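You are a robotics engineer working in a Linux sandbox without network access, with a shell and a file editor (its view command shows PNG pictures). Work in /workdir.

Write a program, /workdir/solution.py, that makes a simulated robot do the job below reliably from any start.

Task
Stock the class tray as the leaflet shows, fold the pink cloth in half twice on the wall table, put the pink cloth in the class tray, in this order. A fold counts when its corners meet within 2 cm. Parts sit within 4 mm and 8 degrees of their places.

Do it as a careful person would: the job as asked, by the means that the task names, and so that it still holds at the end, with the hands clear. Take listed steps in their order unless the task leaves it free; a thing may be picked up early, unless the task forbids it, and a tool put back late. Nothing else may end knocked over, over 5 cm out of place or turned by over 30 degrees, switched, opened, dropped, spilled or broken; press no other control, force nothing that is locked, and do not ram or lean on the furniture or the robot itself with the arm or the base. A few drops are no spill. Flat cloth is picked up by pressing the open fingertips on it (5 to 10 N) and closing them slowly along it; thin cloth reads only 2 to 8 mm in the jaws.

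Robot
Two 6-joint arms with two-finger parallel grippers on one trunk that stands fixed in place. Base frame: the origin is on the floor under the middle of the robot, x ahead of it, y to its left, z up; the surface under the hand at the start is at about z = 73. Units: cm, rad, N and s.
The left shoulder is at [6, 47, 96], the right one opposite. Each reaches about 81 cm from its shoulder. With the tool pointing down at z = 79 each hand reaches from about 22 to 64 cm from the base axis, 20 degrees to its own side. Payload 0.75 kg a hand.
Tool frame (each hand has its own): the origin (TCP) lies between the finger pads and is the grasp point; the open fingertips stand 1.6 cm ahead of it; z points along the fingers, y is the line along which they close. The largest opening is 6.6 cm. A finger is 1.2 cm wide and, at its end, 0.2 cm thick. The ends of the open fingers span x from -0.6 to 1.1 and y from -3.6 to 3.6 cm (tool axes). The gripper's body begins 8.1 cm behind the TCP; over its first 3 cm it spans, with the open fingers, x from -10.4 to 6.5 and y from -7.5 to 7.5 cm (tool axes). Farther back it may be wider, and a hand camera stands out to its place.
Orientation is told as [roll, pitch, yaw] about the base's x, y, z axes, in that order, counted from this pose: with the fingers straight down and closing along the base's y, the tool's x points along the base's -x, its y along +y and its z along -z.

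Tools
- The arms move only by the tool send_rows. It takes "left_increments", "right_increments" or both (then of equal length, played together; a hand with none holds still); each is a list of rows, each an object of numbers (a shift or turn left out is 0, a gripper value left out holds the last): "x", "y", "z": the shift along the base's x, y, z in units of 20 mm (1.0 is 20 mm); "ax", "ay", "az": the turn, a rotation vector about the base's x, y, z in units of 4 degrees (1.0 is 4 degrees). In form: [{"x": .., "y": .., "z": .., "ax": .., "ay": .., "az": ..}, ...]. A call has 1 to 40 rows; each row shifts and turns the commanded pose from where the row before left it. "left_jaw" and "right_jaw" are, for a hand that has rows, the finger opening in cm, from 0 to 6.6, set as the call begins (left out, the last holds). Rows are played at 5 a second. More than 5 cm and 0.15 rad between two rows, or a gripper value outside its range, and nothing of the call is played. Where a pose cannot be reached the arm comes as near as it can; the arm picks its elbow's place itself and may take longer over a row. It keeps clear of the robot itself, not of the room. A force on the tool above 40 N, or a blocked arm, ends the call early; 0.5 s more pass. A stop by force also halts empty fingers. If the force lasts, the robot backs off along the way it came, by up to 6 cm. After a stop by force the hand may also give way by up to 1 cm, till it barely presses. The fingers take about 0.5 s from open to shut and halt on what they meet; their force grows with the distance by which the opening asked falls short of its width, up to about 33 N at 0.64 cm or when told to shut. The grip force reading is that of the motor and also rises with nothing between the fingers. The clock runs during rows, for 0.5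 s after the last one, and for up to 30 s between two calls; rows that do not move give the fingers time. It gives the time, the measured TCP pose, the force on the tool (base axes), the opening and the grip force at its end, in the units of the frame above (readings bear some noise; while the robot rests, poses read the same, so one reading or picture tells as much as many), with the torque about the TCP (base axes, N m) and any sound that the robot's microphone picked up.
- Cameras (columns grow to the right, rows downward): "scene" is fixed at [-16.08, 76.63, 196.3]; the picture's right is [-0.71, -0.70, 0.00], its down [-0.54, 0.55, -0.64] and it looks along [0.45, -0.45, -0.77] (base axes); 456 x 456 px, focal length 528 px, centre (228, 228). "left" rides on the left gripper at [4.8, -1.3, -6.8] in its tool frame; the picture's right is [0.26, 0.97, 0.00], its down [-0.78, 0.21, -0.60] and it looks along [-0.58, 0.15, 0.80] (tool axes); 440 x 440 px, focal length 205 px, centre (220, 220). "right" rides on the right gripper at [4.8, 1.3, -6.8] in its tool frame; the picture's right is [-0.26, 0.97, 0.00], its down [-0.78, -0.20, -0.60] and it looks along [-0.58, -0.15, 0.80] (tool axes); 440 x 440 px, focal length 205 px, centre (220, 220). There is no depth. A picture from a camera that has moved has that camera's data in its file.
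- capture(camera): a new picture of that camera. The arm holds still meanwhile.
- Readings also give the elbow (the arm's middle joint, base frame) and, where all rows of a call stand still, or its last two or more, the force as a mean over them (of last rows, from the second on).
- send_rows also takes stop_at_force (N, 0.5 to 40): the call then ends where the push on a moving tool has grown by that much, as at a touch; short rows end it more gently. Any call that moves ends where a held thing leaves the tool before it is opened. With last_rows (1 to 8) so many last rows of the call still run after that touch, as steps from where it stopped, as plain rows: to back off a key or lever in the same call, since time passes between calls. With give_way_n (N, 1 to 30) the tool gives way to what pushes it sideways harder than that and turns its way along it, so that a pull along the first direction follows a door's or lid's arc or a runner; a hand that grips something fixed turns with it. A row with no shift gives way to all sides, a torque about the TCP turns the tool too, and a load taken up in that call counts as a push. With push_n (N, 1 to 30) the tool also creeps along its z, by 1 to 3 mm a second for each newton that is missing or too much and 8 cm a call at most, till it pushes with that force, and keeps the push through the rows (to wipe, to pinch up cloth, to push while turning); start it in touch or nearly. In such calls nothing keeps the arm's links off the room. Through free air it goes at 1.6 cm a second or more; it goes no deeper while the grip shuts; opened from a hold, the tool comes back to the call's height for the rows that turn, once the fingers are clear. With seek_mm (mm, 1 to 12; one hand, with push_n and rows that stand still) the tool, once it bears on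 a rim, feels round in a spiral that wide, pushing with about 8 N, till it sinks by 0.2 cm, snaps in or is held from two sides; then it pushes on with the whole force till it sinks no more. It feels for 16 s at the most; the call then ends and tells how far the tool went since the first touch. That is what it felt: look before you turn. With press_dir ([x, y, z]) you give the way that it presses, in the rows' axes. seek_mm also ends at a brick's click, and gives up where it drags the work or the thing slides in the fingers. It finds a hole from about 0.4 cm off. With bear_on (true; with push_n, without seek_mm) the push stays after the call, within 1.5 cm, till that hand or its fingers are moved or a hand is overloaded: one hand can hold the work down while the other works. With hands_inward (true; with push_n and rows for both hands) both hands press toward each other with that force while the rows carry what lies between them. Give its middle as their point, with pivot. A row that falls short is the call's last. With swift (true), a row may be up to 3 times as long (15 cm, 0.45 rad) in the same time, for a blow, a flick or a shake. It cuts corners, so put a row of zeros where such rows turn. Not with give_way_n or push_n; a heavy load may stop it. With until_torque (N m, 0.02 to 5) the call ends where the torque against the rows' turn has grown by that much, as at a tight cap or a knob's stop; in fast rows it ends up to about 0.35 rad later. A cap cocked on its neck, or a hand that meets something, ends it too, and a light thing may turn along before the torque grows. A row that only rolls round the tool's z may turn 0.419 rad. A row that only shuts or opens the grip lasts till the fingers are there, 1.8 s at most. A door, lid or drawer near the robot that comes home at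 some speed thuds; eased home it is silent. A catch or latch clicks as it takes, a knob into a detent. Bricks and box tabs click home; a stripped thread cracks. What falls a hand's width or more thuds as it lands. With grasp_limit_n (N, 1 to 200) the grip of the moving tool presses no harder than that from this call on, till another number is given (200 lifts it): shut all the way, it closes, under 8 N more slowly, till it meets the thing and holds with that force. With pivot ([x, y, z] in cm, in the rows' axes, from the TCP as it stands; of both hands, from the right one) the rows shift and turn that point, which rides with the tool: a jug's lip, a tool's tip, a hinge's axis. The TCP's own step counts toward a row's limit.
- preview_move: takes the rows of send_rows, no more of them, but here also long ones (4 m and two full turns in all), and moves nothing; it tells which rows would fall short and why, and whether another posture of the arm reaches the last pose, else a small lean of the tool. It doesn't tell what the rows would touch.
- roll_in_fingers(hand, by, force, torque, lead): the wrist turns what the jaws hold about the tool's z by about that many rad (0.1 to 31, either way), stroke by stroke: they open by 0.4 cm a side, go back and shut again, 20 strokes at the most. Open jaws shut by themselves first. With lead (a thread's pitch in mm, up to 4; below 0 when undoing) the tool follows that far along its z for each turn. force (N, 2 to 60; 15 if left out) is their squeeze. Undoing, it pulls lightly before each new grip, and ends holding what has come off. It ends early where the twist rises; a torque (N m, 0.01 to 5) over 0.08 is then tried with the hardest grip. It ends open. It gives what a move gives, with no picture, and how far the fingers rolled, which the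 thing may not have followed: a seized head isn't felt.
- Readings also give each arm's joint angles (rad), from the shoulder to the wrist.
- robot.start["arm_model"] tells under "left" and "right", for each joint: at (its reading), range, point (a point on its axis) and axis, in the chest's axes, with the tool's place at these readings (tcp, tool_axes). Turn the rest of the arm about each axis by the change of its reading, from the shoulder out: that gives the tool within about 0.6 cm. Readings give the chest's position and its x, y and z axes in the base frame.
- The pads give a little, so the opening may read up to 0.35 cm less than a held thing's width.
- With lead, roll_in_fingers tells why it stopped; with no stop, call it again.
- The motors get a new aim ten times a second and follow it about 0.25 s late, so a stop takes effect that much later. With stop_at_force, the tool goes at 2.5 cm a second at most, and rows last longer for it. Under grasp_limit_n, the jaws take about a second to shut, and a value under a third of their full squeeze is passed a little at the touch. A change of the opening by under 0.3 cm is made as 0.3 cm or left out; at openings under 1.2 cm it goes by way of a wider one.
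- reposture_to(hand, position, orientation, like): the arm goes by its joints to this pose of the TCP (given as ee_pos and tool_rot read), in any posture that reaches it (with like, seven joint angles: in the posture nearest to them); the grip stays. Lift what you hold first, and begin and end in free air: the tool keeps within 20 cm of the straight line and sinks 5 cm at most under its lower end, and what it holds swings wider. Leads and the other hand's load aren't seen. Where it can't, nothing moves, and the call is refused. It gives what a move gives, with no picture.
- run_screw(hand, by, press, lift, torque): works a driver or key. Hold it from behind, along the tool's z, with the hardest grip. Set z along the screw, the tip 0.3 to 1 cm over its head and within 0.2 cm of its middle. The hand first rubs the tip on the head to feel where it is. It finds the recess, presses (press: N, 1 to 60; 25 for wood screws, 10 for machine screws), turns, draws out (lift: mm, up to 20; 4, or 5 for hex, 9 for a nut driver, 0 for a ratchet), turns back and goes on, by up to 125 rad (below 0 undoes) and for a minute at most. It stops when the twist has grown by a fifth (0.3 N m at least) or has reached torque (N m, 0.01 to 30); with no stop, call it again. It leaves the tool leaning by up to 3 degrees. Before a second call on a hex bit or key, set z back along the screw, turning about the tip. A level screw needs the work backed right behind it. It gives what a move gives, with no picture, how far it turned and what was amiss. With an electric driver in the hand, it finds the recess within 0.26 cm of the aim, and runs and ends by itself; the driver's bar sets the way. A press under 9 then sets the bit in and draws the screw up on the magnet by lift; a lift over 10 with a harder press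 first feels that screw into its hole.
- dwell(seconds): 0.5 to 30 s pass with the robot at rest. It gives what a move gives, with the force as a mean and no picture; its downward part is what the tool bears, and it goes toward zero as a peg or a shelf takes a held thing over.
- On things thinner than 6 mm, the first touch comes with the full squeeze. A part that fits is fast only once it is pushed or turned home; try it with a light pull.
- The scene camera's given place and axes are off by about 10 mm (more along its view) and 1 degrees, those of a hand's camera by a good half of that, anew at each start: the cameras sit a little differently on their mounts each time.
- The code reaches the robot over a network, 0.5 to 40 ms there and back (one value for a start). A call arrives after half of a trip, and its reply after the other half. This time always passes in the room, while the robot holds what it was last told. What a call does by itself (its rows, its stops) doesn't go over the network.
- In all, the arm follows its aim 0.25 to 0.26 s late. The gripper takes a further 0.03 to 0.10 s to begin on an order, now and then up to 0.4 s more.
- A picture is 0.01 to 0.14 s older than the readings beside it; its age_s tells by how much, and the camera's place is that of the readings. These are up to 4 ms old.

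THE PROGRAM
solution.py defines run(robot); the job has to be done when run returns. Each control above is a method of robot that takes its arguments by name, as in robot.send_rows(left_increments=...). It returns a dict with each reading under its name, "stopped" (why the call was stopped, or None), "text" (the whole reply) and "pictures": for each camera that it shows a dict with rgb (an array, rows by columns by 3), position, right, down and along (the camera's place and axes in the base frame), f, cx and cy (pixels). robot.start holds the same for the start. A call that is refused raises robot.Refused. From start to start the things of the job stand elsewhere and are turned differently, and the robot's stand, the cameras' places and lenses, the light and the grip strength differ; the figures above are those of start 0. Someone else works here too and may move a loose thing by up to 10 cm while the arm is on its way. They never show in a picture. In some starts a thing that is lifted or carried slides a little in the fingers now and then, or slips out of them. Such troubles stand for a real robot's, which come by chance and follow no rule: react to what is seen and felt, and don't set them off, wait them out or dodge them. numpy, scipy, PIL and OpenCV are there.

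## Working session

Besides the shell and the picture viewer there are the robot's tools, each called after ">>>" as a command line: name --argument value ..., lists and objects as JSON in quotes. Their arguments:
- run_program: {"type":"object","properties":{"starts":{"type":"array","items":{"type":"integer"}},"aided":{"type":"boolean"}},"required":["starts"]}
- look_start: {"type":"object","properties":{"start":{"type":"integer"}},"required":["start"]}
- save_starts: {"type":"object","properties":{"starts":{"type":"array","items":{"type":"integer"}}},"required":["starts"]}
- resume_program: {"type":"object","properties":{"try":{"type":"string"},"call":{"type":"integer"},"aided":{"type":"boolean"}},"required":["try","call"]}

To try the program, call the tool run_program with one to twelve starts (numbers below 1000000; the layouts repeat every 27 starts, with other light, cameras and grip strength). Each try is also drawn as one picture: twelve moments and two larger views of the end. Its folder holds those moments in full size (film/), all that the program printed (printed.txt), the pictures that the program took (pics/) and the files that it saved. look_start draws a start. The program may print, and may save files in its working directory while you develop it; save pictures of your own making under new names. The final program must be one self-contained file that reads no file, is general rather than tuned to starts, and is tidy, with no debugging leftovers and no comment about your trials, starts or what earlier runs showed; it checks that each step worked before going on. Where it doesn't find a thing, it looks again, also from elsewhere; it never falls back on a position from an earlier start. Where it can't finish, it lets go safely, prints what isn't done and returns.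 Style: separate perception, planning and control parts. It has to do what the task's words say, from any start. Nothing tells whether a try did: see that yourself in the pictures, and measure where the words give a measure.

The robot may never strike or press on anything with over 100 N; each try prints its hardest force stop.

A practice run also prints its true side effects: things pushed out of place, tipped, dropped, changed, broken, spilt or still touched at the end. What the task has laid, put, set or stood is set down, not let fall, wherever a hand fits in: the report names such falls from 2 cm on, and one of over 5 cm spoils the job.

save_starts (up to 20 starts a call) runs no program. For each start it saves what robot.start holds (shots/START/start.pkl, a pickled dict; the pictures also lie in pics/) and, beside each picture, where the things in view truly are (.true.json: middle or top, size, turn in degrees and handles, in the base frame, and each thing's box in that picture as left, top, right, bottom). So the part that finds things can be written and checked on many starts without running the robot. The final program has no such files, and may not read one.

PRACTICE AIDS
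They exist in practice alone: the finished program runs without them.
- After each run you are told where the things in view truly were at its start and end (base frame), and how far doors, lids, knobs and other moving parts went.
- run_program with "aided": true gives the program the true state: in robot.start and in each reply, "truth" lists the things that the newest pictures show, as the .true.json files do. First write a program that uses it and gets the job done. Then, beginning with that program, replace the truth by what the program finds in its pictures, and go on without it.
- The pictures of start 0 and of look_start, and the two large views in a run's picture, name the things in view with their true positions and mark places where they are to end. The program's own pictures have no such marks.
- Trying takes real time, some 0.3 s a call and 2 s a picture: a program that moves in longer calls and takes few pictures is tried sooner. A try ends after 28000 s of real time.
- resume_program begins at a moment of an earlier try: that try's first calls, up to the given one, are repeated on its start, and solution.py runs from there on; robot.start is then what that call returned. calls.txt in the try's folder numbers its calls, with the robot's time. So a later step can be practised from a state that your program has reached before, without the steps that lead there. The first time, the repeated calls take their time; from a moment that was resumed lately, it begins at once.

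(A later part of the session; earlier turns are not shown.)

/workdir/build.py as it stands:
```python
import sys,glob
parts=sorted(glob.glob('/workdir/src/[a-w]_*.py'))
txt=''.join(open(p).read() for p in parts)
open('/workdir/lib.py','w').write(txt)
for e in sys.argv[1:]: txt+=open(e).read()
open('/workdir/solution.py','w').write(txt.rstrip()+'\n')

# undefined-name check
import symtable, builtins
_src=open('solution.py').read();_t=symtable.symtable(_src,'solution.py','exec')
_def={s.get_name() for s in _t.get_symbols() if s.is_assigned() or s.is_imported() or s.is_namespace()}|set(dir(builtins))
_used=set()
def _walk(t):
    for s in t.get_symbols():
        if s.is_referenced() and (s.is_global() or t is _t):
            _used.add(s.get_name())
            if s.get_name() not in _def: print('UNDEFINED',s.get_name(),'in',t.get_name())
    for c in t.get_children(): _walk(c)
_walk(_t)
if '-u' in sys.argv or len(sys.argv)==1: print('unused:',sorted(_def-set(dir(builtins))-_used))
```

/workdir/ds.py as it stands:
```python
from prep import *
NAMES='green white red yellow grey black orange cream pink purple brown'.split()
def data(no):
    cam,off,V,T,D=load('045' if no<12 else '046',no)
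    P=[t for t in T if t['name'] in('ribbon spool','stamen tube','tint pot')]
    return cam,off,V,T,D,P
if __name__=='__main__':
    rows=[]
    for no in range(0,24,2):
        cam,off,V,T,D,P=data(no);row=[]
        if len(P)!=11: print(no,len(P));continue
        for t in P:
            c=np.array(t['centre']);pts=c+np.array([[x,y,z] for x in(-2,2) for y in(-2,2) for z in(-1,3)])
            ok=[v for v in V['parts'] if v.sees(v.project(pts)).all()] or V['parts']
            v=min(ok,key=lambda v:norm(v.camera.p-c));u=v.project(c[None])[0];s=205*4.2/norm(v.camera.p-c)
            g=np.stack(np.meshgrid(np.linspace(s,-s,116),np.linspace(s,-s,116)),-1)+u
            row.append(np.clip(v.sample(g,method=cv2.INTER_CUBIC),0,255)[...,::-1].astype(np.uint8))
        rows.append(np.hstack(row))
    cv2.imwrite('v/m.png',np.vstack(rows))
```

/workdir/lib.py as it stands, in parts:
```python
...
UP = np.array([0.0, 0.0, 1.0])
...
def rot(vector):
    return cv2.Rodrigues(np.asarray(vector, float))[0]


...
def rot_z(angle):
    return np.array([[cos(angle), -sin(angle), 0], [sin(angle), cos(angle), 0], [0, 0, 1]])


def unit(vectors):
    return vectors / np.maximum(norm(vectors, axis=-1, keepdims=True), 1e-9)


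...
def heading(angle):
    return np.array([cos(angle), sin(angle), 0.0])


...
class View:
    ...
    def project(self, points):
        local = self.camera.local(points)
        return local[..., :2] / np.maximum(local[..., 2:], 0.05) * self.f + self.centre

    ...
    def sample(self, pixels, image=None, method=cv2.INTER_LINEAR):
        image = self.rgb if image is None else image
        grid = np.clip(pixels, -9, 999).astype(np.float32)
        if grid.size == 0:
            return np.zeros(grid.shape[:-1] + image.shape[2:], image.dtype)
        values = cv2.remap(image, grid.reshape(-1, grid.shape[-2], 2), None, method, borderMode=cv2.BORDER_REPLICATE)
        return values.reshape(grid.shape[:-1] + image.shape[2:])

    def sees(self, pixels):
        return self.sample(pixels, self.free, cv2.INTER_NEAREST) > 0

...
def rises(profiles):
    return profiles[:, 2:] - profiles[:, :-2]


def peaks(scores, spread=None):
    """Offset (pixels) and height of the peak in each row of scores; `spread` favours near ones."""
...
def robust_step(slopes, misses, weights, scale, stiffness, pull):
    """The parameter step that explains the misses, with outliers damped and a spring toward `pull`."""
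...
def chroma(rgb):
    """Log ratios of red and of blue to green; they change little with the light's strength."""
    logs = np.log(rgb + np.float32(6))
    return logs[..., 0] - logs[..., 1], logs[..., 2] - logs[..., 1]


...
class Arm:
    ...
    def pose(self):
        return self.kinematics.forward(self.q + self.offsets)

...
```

View /workdir/v/m.png

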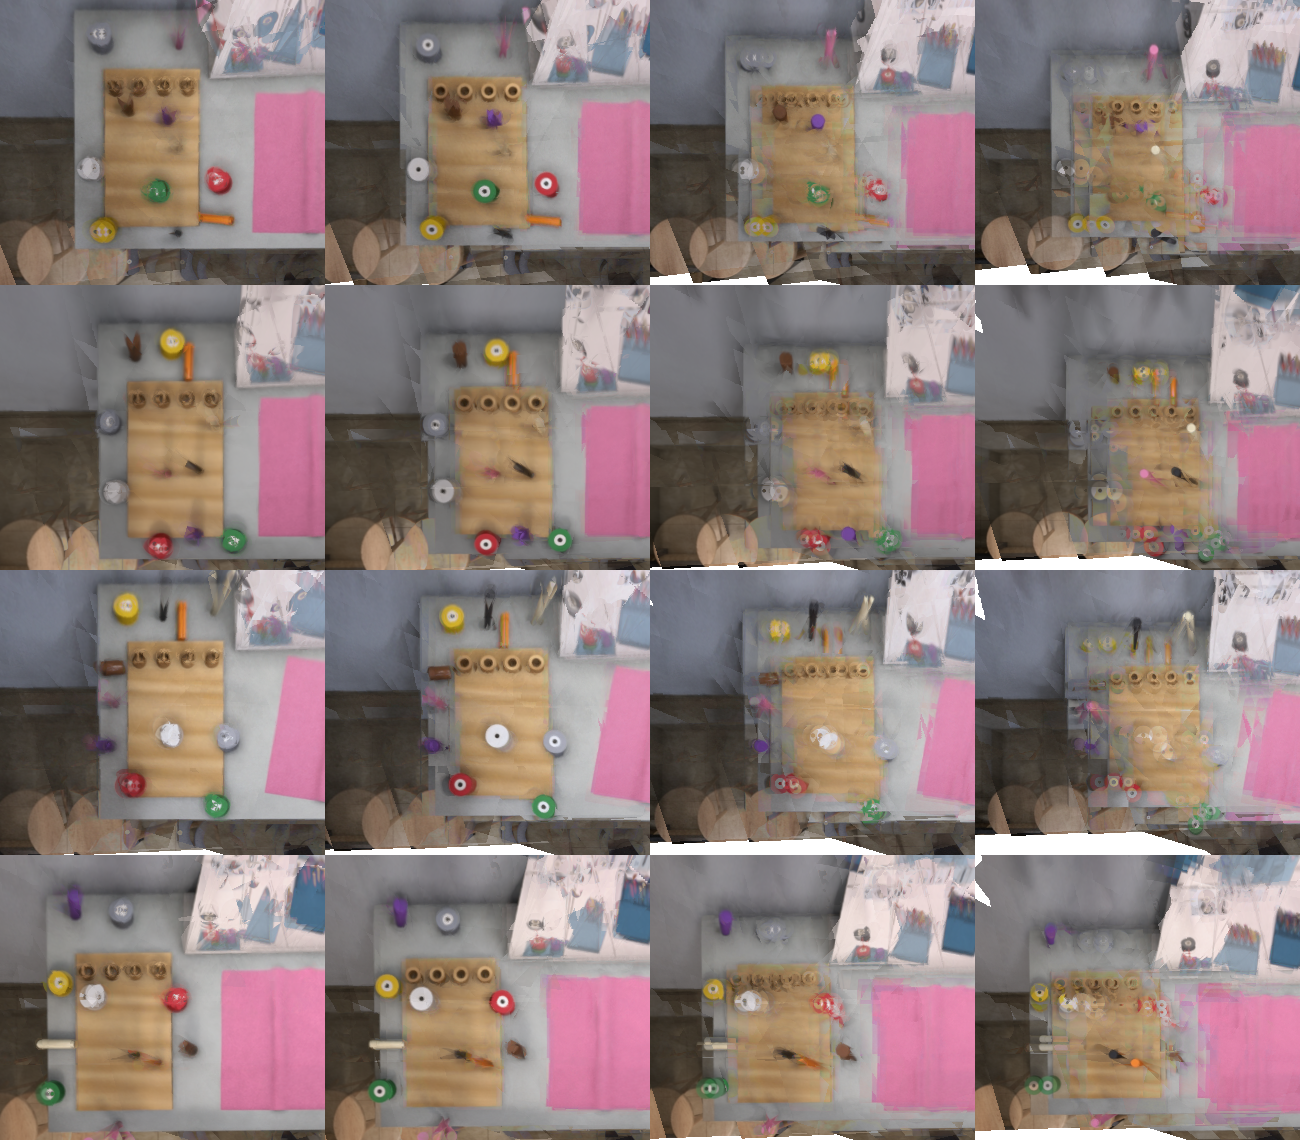

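```bash
cd /workdir && cat > src/d_parts.py <<'E'
# ======================================================================================
# Perception: spools, tubes and pots
# ======================================================================================

@dataclass(frozen=True)
class Kind:
    """A round thing: sections (radius, from, to) along its axis, and circles drawn on its faces."""
    name: str
    sections: tuple
    circles: tuple = ()

    @property
    def radius(self):
        return self.sections[-1][0]

    @property
    def half(self):
        return self.sections[-1][2]


SPOOL = Kind("spool", ((2.25, -0.9, 0.9),), (1.15, 0.5))
TUBE = Kind("tube", ((0.78, -3.4, 2.0), (0.9, 2.0, 3.4)))
POT = Kind("pot", ((1.28, -2.1, 1.4), (1.35, 1.4, 2.1)))


@dataclass(eq=False)
class Part:
    """`tone` is brightness against the table, redness and blueness; `place` is the foot's in the tray."""
    colour: str
    kind: Kind
    tone: tuple
    place: tuple
    centre: np.ndarray = None
    axis: np.ndarray = None
    fit: float = 0.0

    def __str__(self):
        return f"{self.colour} {self.kind.name}"

    @property
    def foot(self):
        return self.centre - self.kind.half * self.axis

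    @property
    def upright(self):
        return self.axis[2] > 0.8

    def moved(self, pose):
        return replace(self, centre=pose(self.centre), axis=pose.R @ self.axis)


def leaflet_parts():
    """The parts in the leaflet's order; places are (toward the rack, left, up) from the tray's middle."""
    return [Part("purple", POT, (-0.45, 0.45, 0.8), (14.05, 2.2, 0.5)),
            Part("brown", POT, (-0.5, 0.4, -0.2), (14.05, -2.2, 0.5)),
            Part("green", SPOOL, (-0.5, -0.6, -0.5), (13.56, 7.84, 0.5)),
            Part("white", SPOOL, (0.3, 0.0, 0.0), (13.56, -7.84, 0.5)),
            Part("red", SPOOL, (-0.45, 1.1, 0.1), (13.56, 7.84, 2.3)),
            Part("yellow", SPOOL, (-0.2, 0.2, -1.2), (13.56, -7.84, 2.3)),
            Part("grey", SPOOL, (-0.05, 0.0, 0.1), (13.56, 7.84, 4.1)),
            Part("black", TUBE, (-0.9, 0.0, 0.0), (8.21, 6.9, 0.5)),
            Part("orange", TUBE, (-0.1, 0.6, -0.7), (8.21, 2.3, 0.5)),
            Part("cream", TUBE, (0.25, 0.05, -0.15), (8.21, -2.3, 0.5)),
            Part("pink", TUBE, (0.1, 0.55, 0.28), (8.21, -6.9, 0.5))]


def tones(rgb):
    logs = np.log(rgb + np.float32(6))
    return np.stack([logs.mean(-1), *chroma(rgb)], -1)


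def circle(count, start=0.0):
    angles = start + np.arange(count) * 2 * pi / count
    return np.c_[np.cos(angles), np.sin(angles), np.zeros(count)]


def across(axis):
    """Two directions square to the axis and to each other."""
    first = unit(np.cross(axis, [1, 0, 0] if abs(axis[0]) < 0.7 else [0, 1, 0]))
    return np.array([first, np.cross(axis, first)])


class TopView:
    """Views merged on one level as if seen from above; only what lies on that level comes out sharp."""

    CELL = 0.2

    def __init__(self, views, low, high, z):
        xs, ys = (np.arange(a, b, self.CELL) for a, b in zip(low[:2], high[:2]))
        self.points = np.stack([*np.meshgrid(xs, ys, indexing="ij"), np.full((len(xs), len(ys)), z)], -1)
        layers = []
        for view in views:
            pixels, distance = view.project(self.points), norm(self.points - view.camera.p, axis=2)
            seen = view.sees(pixels) & (distance < 55) & (view.camera.p[2] - z > 0.35 * distance)
            layers.append(np.where(seen[..., None], tones(view.sample(pixels)), np.float32(np.inf)))
        layers = np.array(layers)
        self.count = np.isfinite(layers[..., 0]).sum(0)
        rough = self.median(layers)
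        for layer in layers:
            seen = np.isfinite(layer[..., 0])
            if seen.sum() > 100:
                layer[..., 0] -= np.median(layer[seen, 0] - rough[seen, 0])
        self.tones = self.median(layers)
        self.tones[..., 0] -= np.median(self.tones[self.count > 0, 0]) if self.count.any() else 0

    def median(self, layers):
        ordered, count = np.sort(layers, 0), np.maximum(self.count, 1)[None, ..., None]
        both = np.take_along_axis(ordered, (count - 1) // 2, 0) + np.take_along_axis(ordered, count // 2, 0)
        return np.where(self.count[..., None] > 0, both[0] / 2, np.float32(0))

    def around(self, offsets):
        """The tones at these offsets from every cell."""
        rows, columns = self.count.shape
        padded = np.pad(self.tones, ((25, 25), (25, 25), (0, 0)), "edge")
        return np.array([padded[i:i + rows, j:j + columns] for i, j in np.round(offsets[:, :2] / self.CELL).astype(int) + 25])

    def patches(self, inner, outer):
        """How much each cell looks like the middle of an even patch that stands out, and the patch's tone."""
        inside, weights = self.around(inner), np.float32([1, 1.5, 1.5])
        tone = inside.mean(0)
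        uneven = (abs(inside - tone) @ weights).mean(0)
        contrast = np.sqrt(np.minimum(abs(self.around(outer) - tone) @ weights, 0.8)).mean(0)
        return np.where(self.count > 0, contrast - 0.8 * np.sqrt(uneven), -9), tone


def part_outline(part, eye):
    """Edge points that can be seen from the eye, with tangents and directions out of the part."""
    axis, sides = part.axis, across(part.axis)
    height = (eye - part.centre) @ axis
    away = eye - part.centre - height * axis
    spokes = circle(24)[:, :2] @ sides
    edges = []
    for radius, low, high in part.kind.sections:
        for level, facing in ((low, -1), (high, 1)):
            if abs(level) == part.kind.half:
                open_face = (height - level) * facing > 0
                rim = spokes if open_face else spokes[spokes @ away > 1.2 * radius]
                outward = rim if open_face else np.tile(facing * axis, (len(rim), 1))
                edges += [(part.centre + level * axis + r * rim, np.cross(axis, rim), outward)
                          for r in (radius, *part.kind.circles[:2 * int(open_face)])]
        if norm(away) > 1.5 * radius:
            levels = np.arange(low + 0.25, high - 0.1, 0.35)[:, None] * axis
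            turn = acos(radius / norm(away))
            for spoke in (rot(axis * turn) @ unit(away), rot(-axis * turn) @ unit(away)):
                edges.append((part.centre + levels + radius * spoke, np.tile(axis, (len(levels), 1)),
                              np.tile(spoke, (len(levels), 1))))
    return [np.vstack(column) for column in zip(*edges)]


def part_edges(part, view, reach):
    """How far each edge point is from the nearest edge in the picture, and how it moves with the part."""
    points, tangents, outward = part_outline(part, view.camera.p)
    pixels, normals = view.normals(points, tangents, outward)
    seen = view.sees(pixels)
    points, pixels, normals = points[seen], pixels[seen], normals[seen]
    if len(points) < 8:
        return np.zeros((0, 6)), np.zeros(0), np.zeros(0)
    profiles = view.profiles(pixels, normals, reach)
    steepness = norm(rises(profiles), axis=2) / (profiles.mean((1, 2))[:, None] + 30)
    misses, strength = peaks(steepness, reach)
    slopes = view.slopes(points, normals)
    return np.c_[slopes, np.cross(points - part.centre, slopes)], misses, np.clip((strength - 0.03) / 0.08, 0, 1)


def fit_part(part, views, stiffness, reaches=(4, 3, 2, 2)):
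    """The part moved onto its edges; `stiffness` holds it back in x, y, z and in turning about them."""
    start, total = part, np.zeros(6)
    for reach in reaches:
        slopes, misses, weights = (np.concatenate(c) for c in zip(*[part_edges(part, v, reach) for v in views]))
        if len(misses) < 12:
            return replace(start, fit=0.0)
        step = robust_step(slopes, misses, weights / len(views), reach / 4, stiffness, -total)
        total += step
        part = replace(start, centre=start.centre + total[:3], axis=rot(total[3:]) @ start.axis)
    return replace(part, fit=np.mean(weights * np.exp(-0.5 * ((misses - slopes @ step) / 0.8) ** 2)))
E
python build.py >/dev/null; cat > t5.py <<'E'
from ds import *
PARTS={p.colour:p for p in leaflet_parts()}
def tparts(no,P):
    out=[]
    for n,t in zip(NAMES,P):
        p=PARTS[n];ax=UP
        if t['tilt']>45: ax=heading(radians(t['yaw']))
        out.append((replace(p,centre=np.array(t['centre']),axis=ax),t))
    return out
if __name__=='__main__':
  S={n:[] for n in NAMES}
  for no in range(24):
    cam,off,V,T,D,P=data(no)
    if len(P)!=11: print(no,len(P));continue
    for p,t in tparts(no,P):
        if t['tilt']>45: print(no,p,t['centre'],t['yaw'],t['tilt']);continue
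        vs=sorted(V['parts'],key=lambda v:norm(v.camera.p-p.centre))[:7]
        q=fit_part(p,vs,[.3,.3,.3,*[2 if p.kind is SPOOL else 60]*3],(5,4,3,2,2))
        tv=TopView(V['parts'],q.centre-10,q.centre+10,q.centre[2]+p.kind.half)
        tone=tv.around(circle(8)*(1.7 if p.kind is SPOOL else .4))[:,50,50].mean(0)
        S[p.colour].append(np.r_[q.centre-p.centre,degrees(acos(q.axis[2]))-t['tilt'],q.fit,tone])
  for n in NAMES: a=np.array(S[n]);print(n.ljust(7),a.mean(0).round(2),a.std(0).round(2),a[:,4].min().round(2))
E
time OMP_NUM_THREADS=1 python t5.py
```

```text
0 orange tube [38.0, 26.5, 73.9] 175.0 89
1 orange tube [56.9, 26.5, 73.9] 169.0 89
5 cream tube [42.0, 58.5, 73.8] 0.0 90
6 orange tube [66.1, 31.8, 73.8] 87.0 89
7 brown pot [46.6, 31.4, 74.3] 5.0 89
10 black tube [71.1, 26.8, 73.8] 89.0 89
11 purple pot [32.6, 31.5, 74.3] -171.0 89
13 brown pot [65.2, 28.9, 74.3] 94.0 89
14 brown pot [71.0, 30.9, 74.3] 90.0 89
16 orange tube [71.2, 45.3, 73.8] 74.0 89
20 orange tube [71.1, 33.3, 73.8] -91.0 89
20 brown pot [62.1, 46.7, 74.3] -178.0 89
22 cream tube [44.9, 57.4, 73.8] 178.0 89
green   [-0.06  0.11 -0.14  5.49  0.7  -0.45 -0.64 -0.46] [ 0.33  0.21  0.72 11.22  0.21  0.07  0.11  0.05] 0.24
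white   [-0.03  0.02  0.13 10.96  0.46  0.46  0.02  0.02] [4.000e-01 2.500e-01 2.000e-01 1.547e+01 1.100e-01 9.000e-02 1.000e-02
 1.000e-02] 0.23
red     [ 0.    0.03  0.04  8.43  0.72 -0.46  1.09  0.13] [ 0.36  0.18  0.16 13.68  0.21  0.07  0.05  0.02] 0.29
yellow  [ 0.05  0.07  0.06  6.22  0.7  -0.03  0.17 -1.18] [ 0.35  0.22  0.24 11.79  0.17  0.07  0.03  0.19] 0.27
grey    [-0.04  0.09  0.02  9.39  0.61  0.04  0.    0.07] [ 0.29  0.18  0.35 13.16  0.17  0.04  0.02  0.03] 0.26
black   [-0.02  0.08 -0.17  0.33  0.65 -0.9   0.01  0.07] [0.39 0.23 0.3  0.19 0.1  0.86 0.01 0.02] 0.31
orange  [ 0.07 -0.01 -0.03  0.36  0.7  -0.12  0.53 -0.75] [0.43 0.27 0.17 0.26 0.05 0.08 0.06 0.1 ] 0.61
cream   [-0.12  0.06 -0.05  0.33  0.59  0.39  0.05 -0.13] [0.39 0.27 0.39 0.24 0.14 0.17 0.03 0.04] 0.18
pink    [-0.09  0.04  0.04  0.36  0.6   0.28  0.46  0.26] [0.36 0.25 0.43 0.27 0.12 0.07 0.05 0.01] 0.26
purple  [ 0.04  0.06 -0.07  0.28  0.69 -0.14  0.44  0.73] [0.41 0.31 0.19 0.14 0.05 0.08 0.03 0.05] 0.59
brown   [ 0.    0.08 -0.07  0.2   0.67 -0.51  0.35 -0.26] [0.42 0.26 0.2  0.12 0.05 0.11 0.03 0.05] 0.57
real	0m8.194s
user	0m8.074s
sys	0m0.148s
```

```bash
cd /workdir && python - <<'E'
import re
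s=open('src/d_parts.py').read()
for n,t in dict(purple=(-0.15,0.44,0.73),brown=(-0.5,0.35,-0.26),green=(-0.45,-0.64,-0.46),white=(0.45,0.02,0.02),red=(-0.45,1.09,0.13),yellow=(0.0,0.17,-1.18),grey=(0.05,0.0,0.07),black=(-1.0,0.0,0.07),orange=(-0.1,0.53,-0.75),cream=(0.4,0.05,-0.13),pink=(0.3,0.46,0.26)).items():
    s=re.sub(r'(Part\("%s", \w+, )\([^)]*\)'%n,lambda m:m.group(1)+str(t),s)
s+='''

STANDING_FREEDOM = {SPOOL: [0.5, 0.5, 1, 10, 10, 10], TUBE: [0.5, 0.5, 1, 60, 60, 60], POT: [0.5, 0.5, 1, 60, 60, 60]}
LYING_FREEDOM = [0.5, 0.5, 1, 20, 20, 1]


def tone_miss(tone, part, lying=False):
    """How unlike the part a tone is; strong colours may be paler or deeper, and sides are darker."""
    bright, hue = part.tone[0] - 0.2 * lying, np.array(part.tone[1:])
    miss = tone[..., 1:] - hue
    along = miss @ unit(hue)
    return np.sqrt(np.maximum((miss ** 2).sum(-1) - along ** 2, 0) / (0.06 + 0.06 * norm(hue)) ** 2
                   + (along / (0.05 + 0.22 * norm(hue))) ** 2 + ((tone[..., 0] - bright) / 0.25) ** 2)


def likely_places(views, kind, low, high, floors):
    """Maps of how well a part of this kind fits, standing and lying: (top view, axis, scores, tones)."""
    radius, maps = kind.radius, []
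    for floor in floors:
        top = TopView(views, low, high, floor + 2 * kind.half)
        if kind is SPOOL:
            scores, tone = top.patches(1.7 * circle(12), (radius + 0.5) * circle(16))
            label = top.around(0.85 * circle(8))[..., 0]
            scores += np.clip(label.mean(0) - 2 * label.std(0) - top.tones[..., 0], -0.2, 0.3)
        else:
            scores, tone = top.patches(np.vstack([(radius - 0.4) * circle(8), np.zeros(3)]), (radius + 0.4) * circle(12))
        maps.append((top.points - kind.half * UP, UP, scores, tone))
    if kind is not SPOOL:
        top = TopView(views, low, high, np.mean(floors) + radius)
        spine = np.linspace(-1, 1, 5) * (kind.half - 0.6)
        inner = np.array([(s, t * (radius - 0.5), 0) for s in spine for t in (-1, 1)])
        outer = np.array([(s, t * (radius + 0.6), 0) for s in spine[::2] for t in (-1, 1)]
                         + [(s * (kind.half + 0.8), t * 0.4, 0) for s in (-1, 1) for t in (-1, 1)])
        for angle in np.arange(12) * pi / 12:
            maps.append((top.points, heading(angle), *top.patches(inner @ rot_z(angle).T, outer @ rot_z(angle).T)))
    return maps


def guesses(part, maps, count=2):
    """The most likely standing and the most likely lying poses of a part."""
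    found = {True: [], False: []}
    for points, axis, scores, tone in maps:
        lying = axis[2] < 0.5
        scores = scores - 0.06 * tone_miss(tone, part, lying)
        cells = np.argwhere((scores == cv2.dilate(scores, np.ones((9, 9)))) & (scores > 0.05))
        found[lying] += [replace(part, centre=points[i, j], axis=axis, fit=scores[i, j]) for i, j in cells]
    chosen = []
    for group in found.values():
        kept = []
        for guess in sorted(group, key=lambda g: -g.fit):
            if len(kept) < count and all(norm(guess.centre - other.centre) > 1.5 for other in kept):
                kept.append(guess)
        chosen += kept
    return chosen


def nearest_views(views, point, count=6):
    seeing = [view for view in views if view.sees(view.project(point + circle(4))).sum() > 2]
    return sorted(seeing, key=lambda view: norm(view.camera.p - point))[:count]
'''
open('src/d_parts.py','w').write(s)
E
python build.py >/dev/null; cat > t6.py <<'E'
from t5 import *
import time
bad=0
for no in (map(int,sys.argv[1:]) if sys.argv[1:] else range(24)):
    cam,off,V,T,D,P=data(no);t0=time.time()
    tb=[t for d in D for t in d['truth'] if t['name']=='wall table'][0]['top']
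    lo,hi=(tb[0]-24,tb[1]+10),(tb[0]+24,tb[1]+51);views=V['parts']+V['cloth']
    M={k:likely_places(views,k,lo,hi,(73,73.6)) for k in(SPOOL,TUBE,POT)};line=[]
    for p,t in tparts(no,P):
        R=[]
        for g in guesses(p,M[p.kind]):
            vs=nearest_views(views,g.centre)
            if not vs: continue
            q=fit_part(g,vs,STANDING_FREEDOM[p.kind] if g.upright else LYING_FREEDOM)
            R.append((g.fit,q.fit,norm(q.centre-p.centre)<1.3 and q.upright==p.upright,q))
        good=[r for r in R if r[2]];oth=[r for r in R if not r[2]];k=lambda r:r[0]+r[1]
        a=max(good,key=k,default=(0,0));b=max(oth,key=k,default=(0,0))
        if k(a)-k(b)<.3: line.append(f"{p.colour}{'' if p.upright else '(L)'} {a[0]:.2f}+{a[1]:.2f} vs {b[0]:.2f}+{b[1]:.2f}"+(f" {'S' if b[3].upright else 'L'}{(b[3].centre-p.centre).round(0)}" if len(b)>2 else ''))
        bad+=k(a)<=k(b)
    print(no,f'{time.time()-t0:.1f}s',' | '.join(line))
print(bad)
E
time OMP_NUM_THREADS=1 python t6.py
```

```text
0 1.2s white 0.95+0.53 vs 0.57+0.75 S[25. -2. -0.] | grey 0.68+0.75 vs 0.92+0.53 S[-25.   2.   0.] | orange(L) 0.41+0.74 vs 0.52+0.56 S[14.  7.  3.]
1 1.1s grey 0.71+0.55 vs 0.96+0.50 S[13. 26.  0.] | orange(L) 0.39+0.66 vs 0.48+0.64 S[ 3. 26.  3.]
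2 1.2s yellow 0.94+0.50 vs 0.76+0.44 S[23. -6. -0.] | grey 0.70+0.54 vs 0.90+0.44 S[ 1. -8.  0.]
3 1.2s white 1.05+0.57 vs 0.66+0.82 S[25. -2. -1.] | grey 0.77+0.82 vs 0.95+0.57 S[-25.   3.   0.] | black 0.71+0.65 vs 0.35+0.75 S[17. 21. -1.] | orange 0.71+0.71 vs 0.51+0.65 S[-5.  1. -0.]
4 1.3s white 0.97+0.56 vs 0.82+0.74 S[  9. -20.   0.] | grey 0.89+0.74 vs 0.93+0.56 S[-10.  21.  -0.] | orange 0.62+0.79 vs 0.46+0.66 S[ -9. -16.   1.]
5 1.2s white 0.97+0.61 vs 0.57+0.72 S[-6. 13.  0.] | grey 0.68+0.72 vs 0.88+0.61 S[  6. -13.  -0.] | orange 0.67+0.70 vs 0.44+0.77 S[  2. -11.  -1.] | cream(L) 0.48+0.81 vs 0.48+0.54 S[ 0. -2.  2.]
6 1.3s white 0.95+0.51 vs 0.69+0.66 S[13.  2. -1.] | grey 0.80+0.66 vs 0.92+0.51 S[-14.  -1.   0.] | orange(L) 0.43+0.63 vs 0.46+0.58 S[-13.  -5.   3.]
7 1.2s green 0.90+0.82 vs 0.82+0.67 S[11.  6. -0.] | white 0.94+0.49 vs 0.94+0.69 S[-15.   2.   1.] | red 0.93+0.81 vs 0.82+0.67 S[21. -3. -0.] | yellow 0.99+0.75 vs 0.83+0.67 S[ 23. -10.   0.] | orange 0.63+0.67 vs 0.58+0.62 S[ 15. -16.   0.] | pink 0.65+0.66 vs 0.59+0.62 S[-16. -13.   0.]
8 1.2s green 0.98+0.81 vs 0.85+0.75 S[ 18. -15.   1.] | white 1.00+0.47 vs 1.01+0.75 S[12. -6.  0.] | red 0.96+0.82 vs 0.85+0.75 S[1. 8. 0.] | yellow 0.79+0.69 vs 0.87+0.75 S[  7. -18.   1.] | black 0.00+0.00 vs 0.28+0.41 L[10.  9. -4.] | orange 0.73+0.60 vs 0.47+0.64 S[34. 11. -1.]
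9 1.3s white 1.06+0.51 vs 0.80+0.73 S[ 9.  3. -0.] | grey 0.91+0.73 vs 1.02+0.51 S[-9. -3. -0.]
10 1.2s green 1.06+0.83 vs 0.84+0.81 S[24.  6.  0.] | white 0.88+0.54 vs 0.98+0.81 S[12. 14.  1.] | red 0.99+0.88 vs 0.84+0.81 S[24. -5.  0.] | yellow 0.94+0.80 vs 0.85+0.81 S[2. 9. 0.] | orange 0.62+0.78 vs 0.50+0.67 S[-27.  28.   0.] | purple 0.72+0.71 vs 0.36+0.77 S[ 9. -1.  0.]
11 1.2s green 1.01+0.89 vs 0.86+0.82 S[  4. -13.   1.] | white 0.99+0.61 vs 0.98+0.82 S[ -5. -12.   1.] | red 1.00+0.89 vs 0.86+0.82 S[ 7. -3.  1.] | yellow 0.96+0.82 vs 0.86+0.82 S[-31.   1.   1.] | purple(L) 0.57+0.73 vs 0.38+0.68 S[24. 25.  1.]
12 1.2s white 0.99+0.47 vs 0.64+0.60 S[-17. -21.  -0.] | grey 0.70+0.60 vs 0.94+0.47 S[17. 21.  1.]
13 1.2s white 0.95+0.42 vs 0.81+0.66 S[-5. 13.  1.] | orange 0.62+0.67 vs 0.43+0.57 S[ 7. -1.  0.] | purple 0.55+0.67 vs 0.48+0.45 L[ 2.  0. -1.]
14 1.2s white 1.05+0.43 vs 0.72+0.58 S[ 6. -7. -1.] | grey 0.77+0.58 vs 0.96+0.43 S[-6.  7.  1.] | orange 0.68+0.65 vs 0.51+0.52 S[-8.  3. -1.]
15 1.3s white 0.96+0.57 vs 0.67+0.74 S[-36.  11.   0.] | grey 0.78+0.74 vs 0.86+0.57 S[ 38. -12.  -0.] | orange 0.54+0.81 vs 0.50+0.83 S[-30.   9.  -0.]
16 1.3s green 0.93+0.71 vs 0.75+0.71 S[-7.  4.  0.] | white 0.91+0.47 vs 0.90+0.71 S[ -6. -18.   0.] | red 0.97+0.77 vs 0.75+0.71 S[-10. -10.  -0.] | yellow 0.85+0.82 vs 0.77+0.71 S[-32.  -6.   0.] | orange(L) 0.48+0.65 vs 0.42+0.52 S[-31. -19.   3.]
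17 1.4s green 1.08+0.74 vs 0.85+0.79 S[14. 19.  0.] | white 0.93+0.56 vs 0.96+0.79 S[ 7. -7.  0.] | red 0.98+0.83 vs 0.85+0.79 S[15. -2. -0.] | yellow 1.01+0.77 vs 0.85+0.79 S[-6.  9. -0.]
18 1.3s white 0.95+0.57 vs 0.72+0.62 S[-23.   5.   1.] | grey 0.83+0.62 vs 0.88+0.57 S[23. -6. -0.]
19 1.3s green 0.95+0.79 vs 0.85+0.72 S[ 11. -12.   1.] | white 1.05+0.49 vs 0.97+0.72 S[15. -4.  0.] | red 1.01+0.81 vs 0.85+0.72 S[18.  9.  0.] | yellow 0.85+0.83 vs 0.85+0.72 S[ -8. -10.   0.]
20 1.3s white 1.08+0.52 vs 0.80+0.58 S[ -1. -11.  -0.] | yellow 0.82+0.85 vs 0.85+0.52 S[-25.  -9.   0.] | grey 0.86+0.58 vs 1.01+0.52 S[ 1. 12. -0.] | orange(L) 0.42+0.68 vs 0.44+0.78 S[ 3. -6.  2.]
21 1.3s green 0.88+0.81 vs 0.82+0.78 S[ 10. -10.   0.] | white 1.01+0.55 vs 0.97+0.78 S[21. -5.  0.] | red 1.00+0.81 vs 0.82+0.78 S[11.  7.  0.] | yellow 0.93+0.80 vs 0.83+0.78 S[ 23. -13.   1.] | orange 0.57+0.75 vs 0.51+0.67 S[-38. -10.   1.]
22 1.3s white 1.05+0.50 vs 0.64+0.76 S[16. -5. -1.] | grey 0.75+0.76 vs 0.98+0.50 S[-17.   6.   1.] | purple 0.55+0.70 vs 0.38+0.65 S[-28. -22.  -0.]
23 1.2s white 1.07+0.51 vs 0.71+0.69 S[-14. -14.  -0.] | grey 0.82+0.69 vs 0.98+0.51 S[14. 14.  0.] | orange 0.68+0.71 vs 0.47+0.75 S[ 6. -1. -0.]
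21
real	0m31.067s
user	0m30.557s
sys	0m0.504s
```

```bash
cd /workdir && python - <<'E'
s=open('src/d_parts.py').read()
a=s.index('def tone_miss');b=s.index('def likely_places')
s=s[:a]+'''def likeness(tone, part, shade=0.0, spread=0.25):
    """How like the part's a tone is, from 0 to 1; strong colours may come out paler or deeper."""
    hue = np.array(part.tone[1:])
    miss = tone[..., 1:] - hue
    along = miss @ unit(hue)
    squares = (np.maximum((miss ** 2).sum(-1) - along ** 2, 0) / (0.05 + 0.05 * norm(hue)) ** 2
               + (along / (0.05 + 0.2 * norm(hue))) ** 2 + ((tone[..., 0] - part.tone[0] + shade) / spread) ** 2)
    return np.exp(-squares / 8)


def surface_likeness(part, views):
    """How well the surfaces that face the cameras have the part's colour."""
    kind, values = part.kind, []
    for view in views:
        toward = unit(view.camera.p - part.centre)
        facing = toward @ part.axis
        face = part.centre + np.sign(facing) * kind.half * part.axis
        spokes = circle(8)[:, :2] @ across(part.axis)
        side = (part.centre + 0.9 * kind.radius * unit(toward - facing * part.axis)
                + np.linspace(-0.8, 0.8, 8)[:, None] * kind.half * part.axis)
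        level, spread = tones(np.median(view.rgb[::8, ::8][view.free[::8, ::8] > 0], 0))[0], 0.45
        if kind is SPOOL and abs(facing) > 0.4:
            level, spread = np.median(tones(view.sample(view.project(face + 0.85 * spokes)))[:, 0]) - 0.45, 0.12
        for points, shade, shown in ((face + (1.7 if kind is SPOOL else 0.45 * kind.radius) * spokes, 0, abs(facing) > 0.4),
                                     (side, 0.3, abs(facing) < (0.4 if kind is SPOOL else 0.8))):
            pixels = view.project(points)
            if shown:
                values += list(likeness(tones(view.sample(pixels)) - [level, 0, 0], part, shade, spread)[view.sees(pixels)])
    return np.mean(values) if values else 0.0


'''+s[b:]
s=s.replace('''            scores += np.clip(label.mean(0) - 2 * label.std(0) - top.tones[..., 0], -0.2, 0.3)
''','''            scores += np.clip(label.mean(0) - 2 * label.std(0) - top.tones[..., 0], -0.2, 0.3)
            tone[..., 0] -= label.mean(0) - 0.45
''')
s=s.replace("scores = scores - 0.06 * tone_miss(tone, part, lying)","scores = scores * likeness(tone, part, 0.2 * lying, 0.15 if part.kind is SPOOL else 0.3)")
open('src/d_parts.py','w').write(s)
s=open('t6.py').read()
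s=s.replace("R.append((g.fit,q.fit,","R.append((g.fit,q.fit*surface_likeness(q,vs),").replace("k=lambda r:r[0]+r[1]","k=lambda r:.5*r[0]+r[1]").replace("<.3:","<.25:")
open('t6.py','w').write(s)
E
python build.py >/dev/null;OMP_NUM_THREADS=1 python t6.py
```

```text
0 1.4s 
1 1.4s orange(L) 0.40+0.42 vs 0.33+0.22 L[ 9. 19. -0.]
2 1.3s 
3 1.4s 
4 1.4s 
5 1.3s cream(L) 0.49+0.67 vs 0.50+0.51 S[ 0. -2.  2.]
6 1.4s 
7 1.3s 
8 1.4s black 0.22+0.21 vs 0.17+0.21 L[-1.  2. -3.]
9 1.4s 
10 1.5s white 0.77+0.44 vs 0.69+0.24 S[12. 14.  1.]
11 1.4s 
12 1.4s 
13 1.4s 
14 1.4s 
15 1.4s 
16 1.4s orange(L) 0.49+0.43 vs 0.35+0.31 L[-2.  0. -0.]
17 1.4s 
18 1.4s 
19 1.4s 
20 1.4s 
21 1.3s 
22 1.4s cream(L) 0.55+0.55 vs 0.43+0.41 L[-1.  2. -0.]
23 1.2s 
0
```

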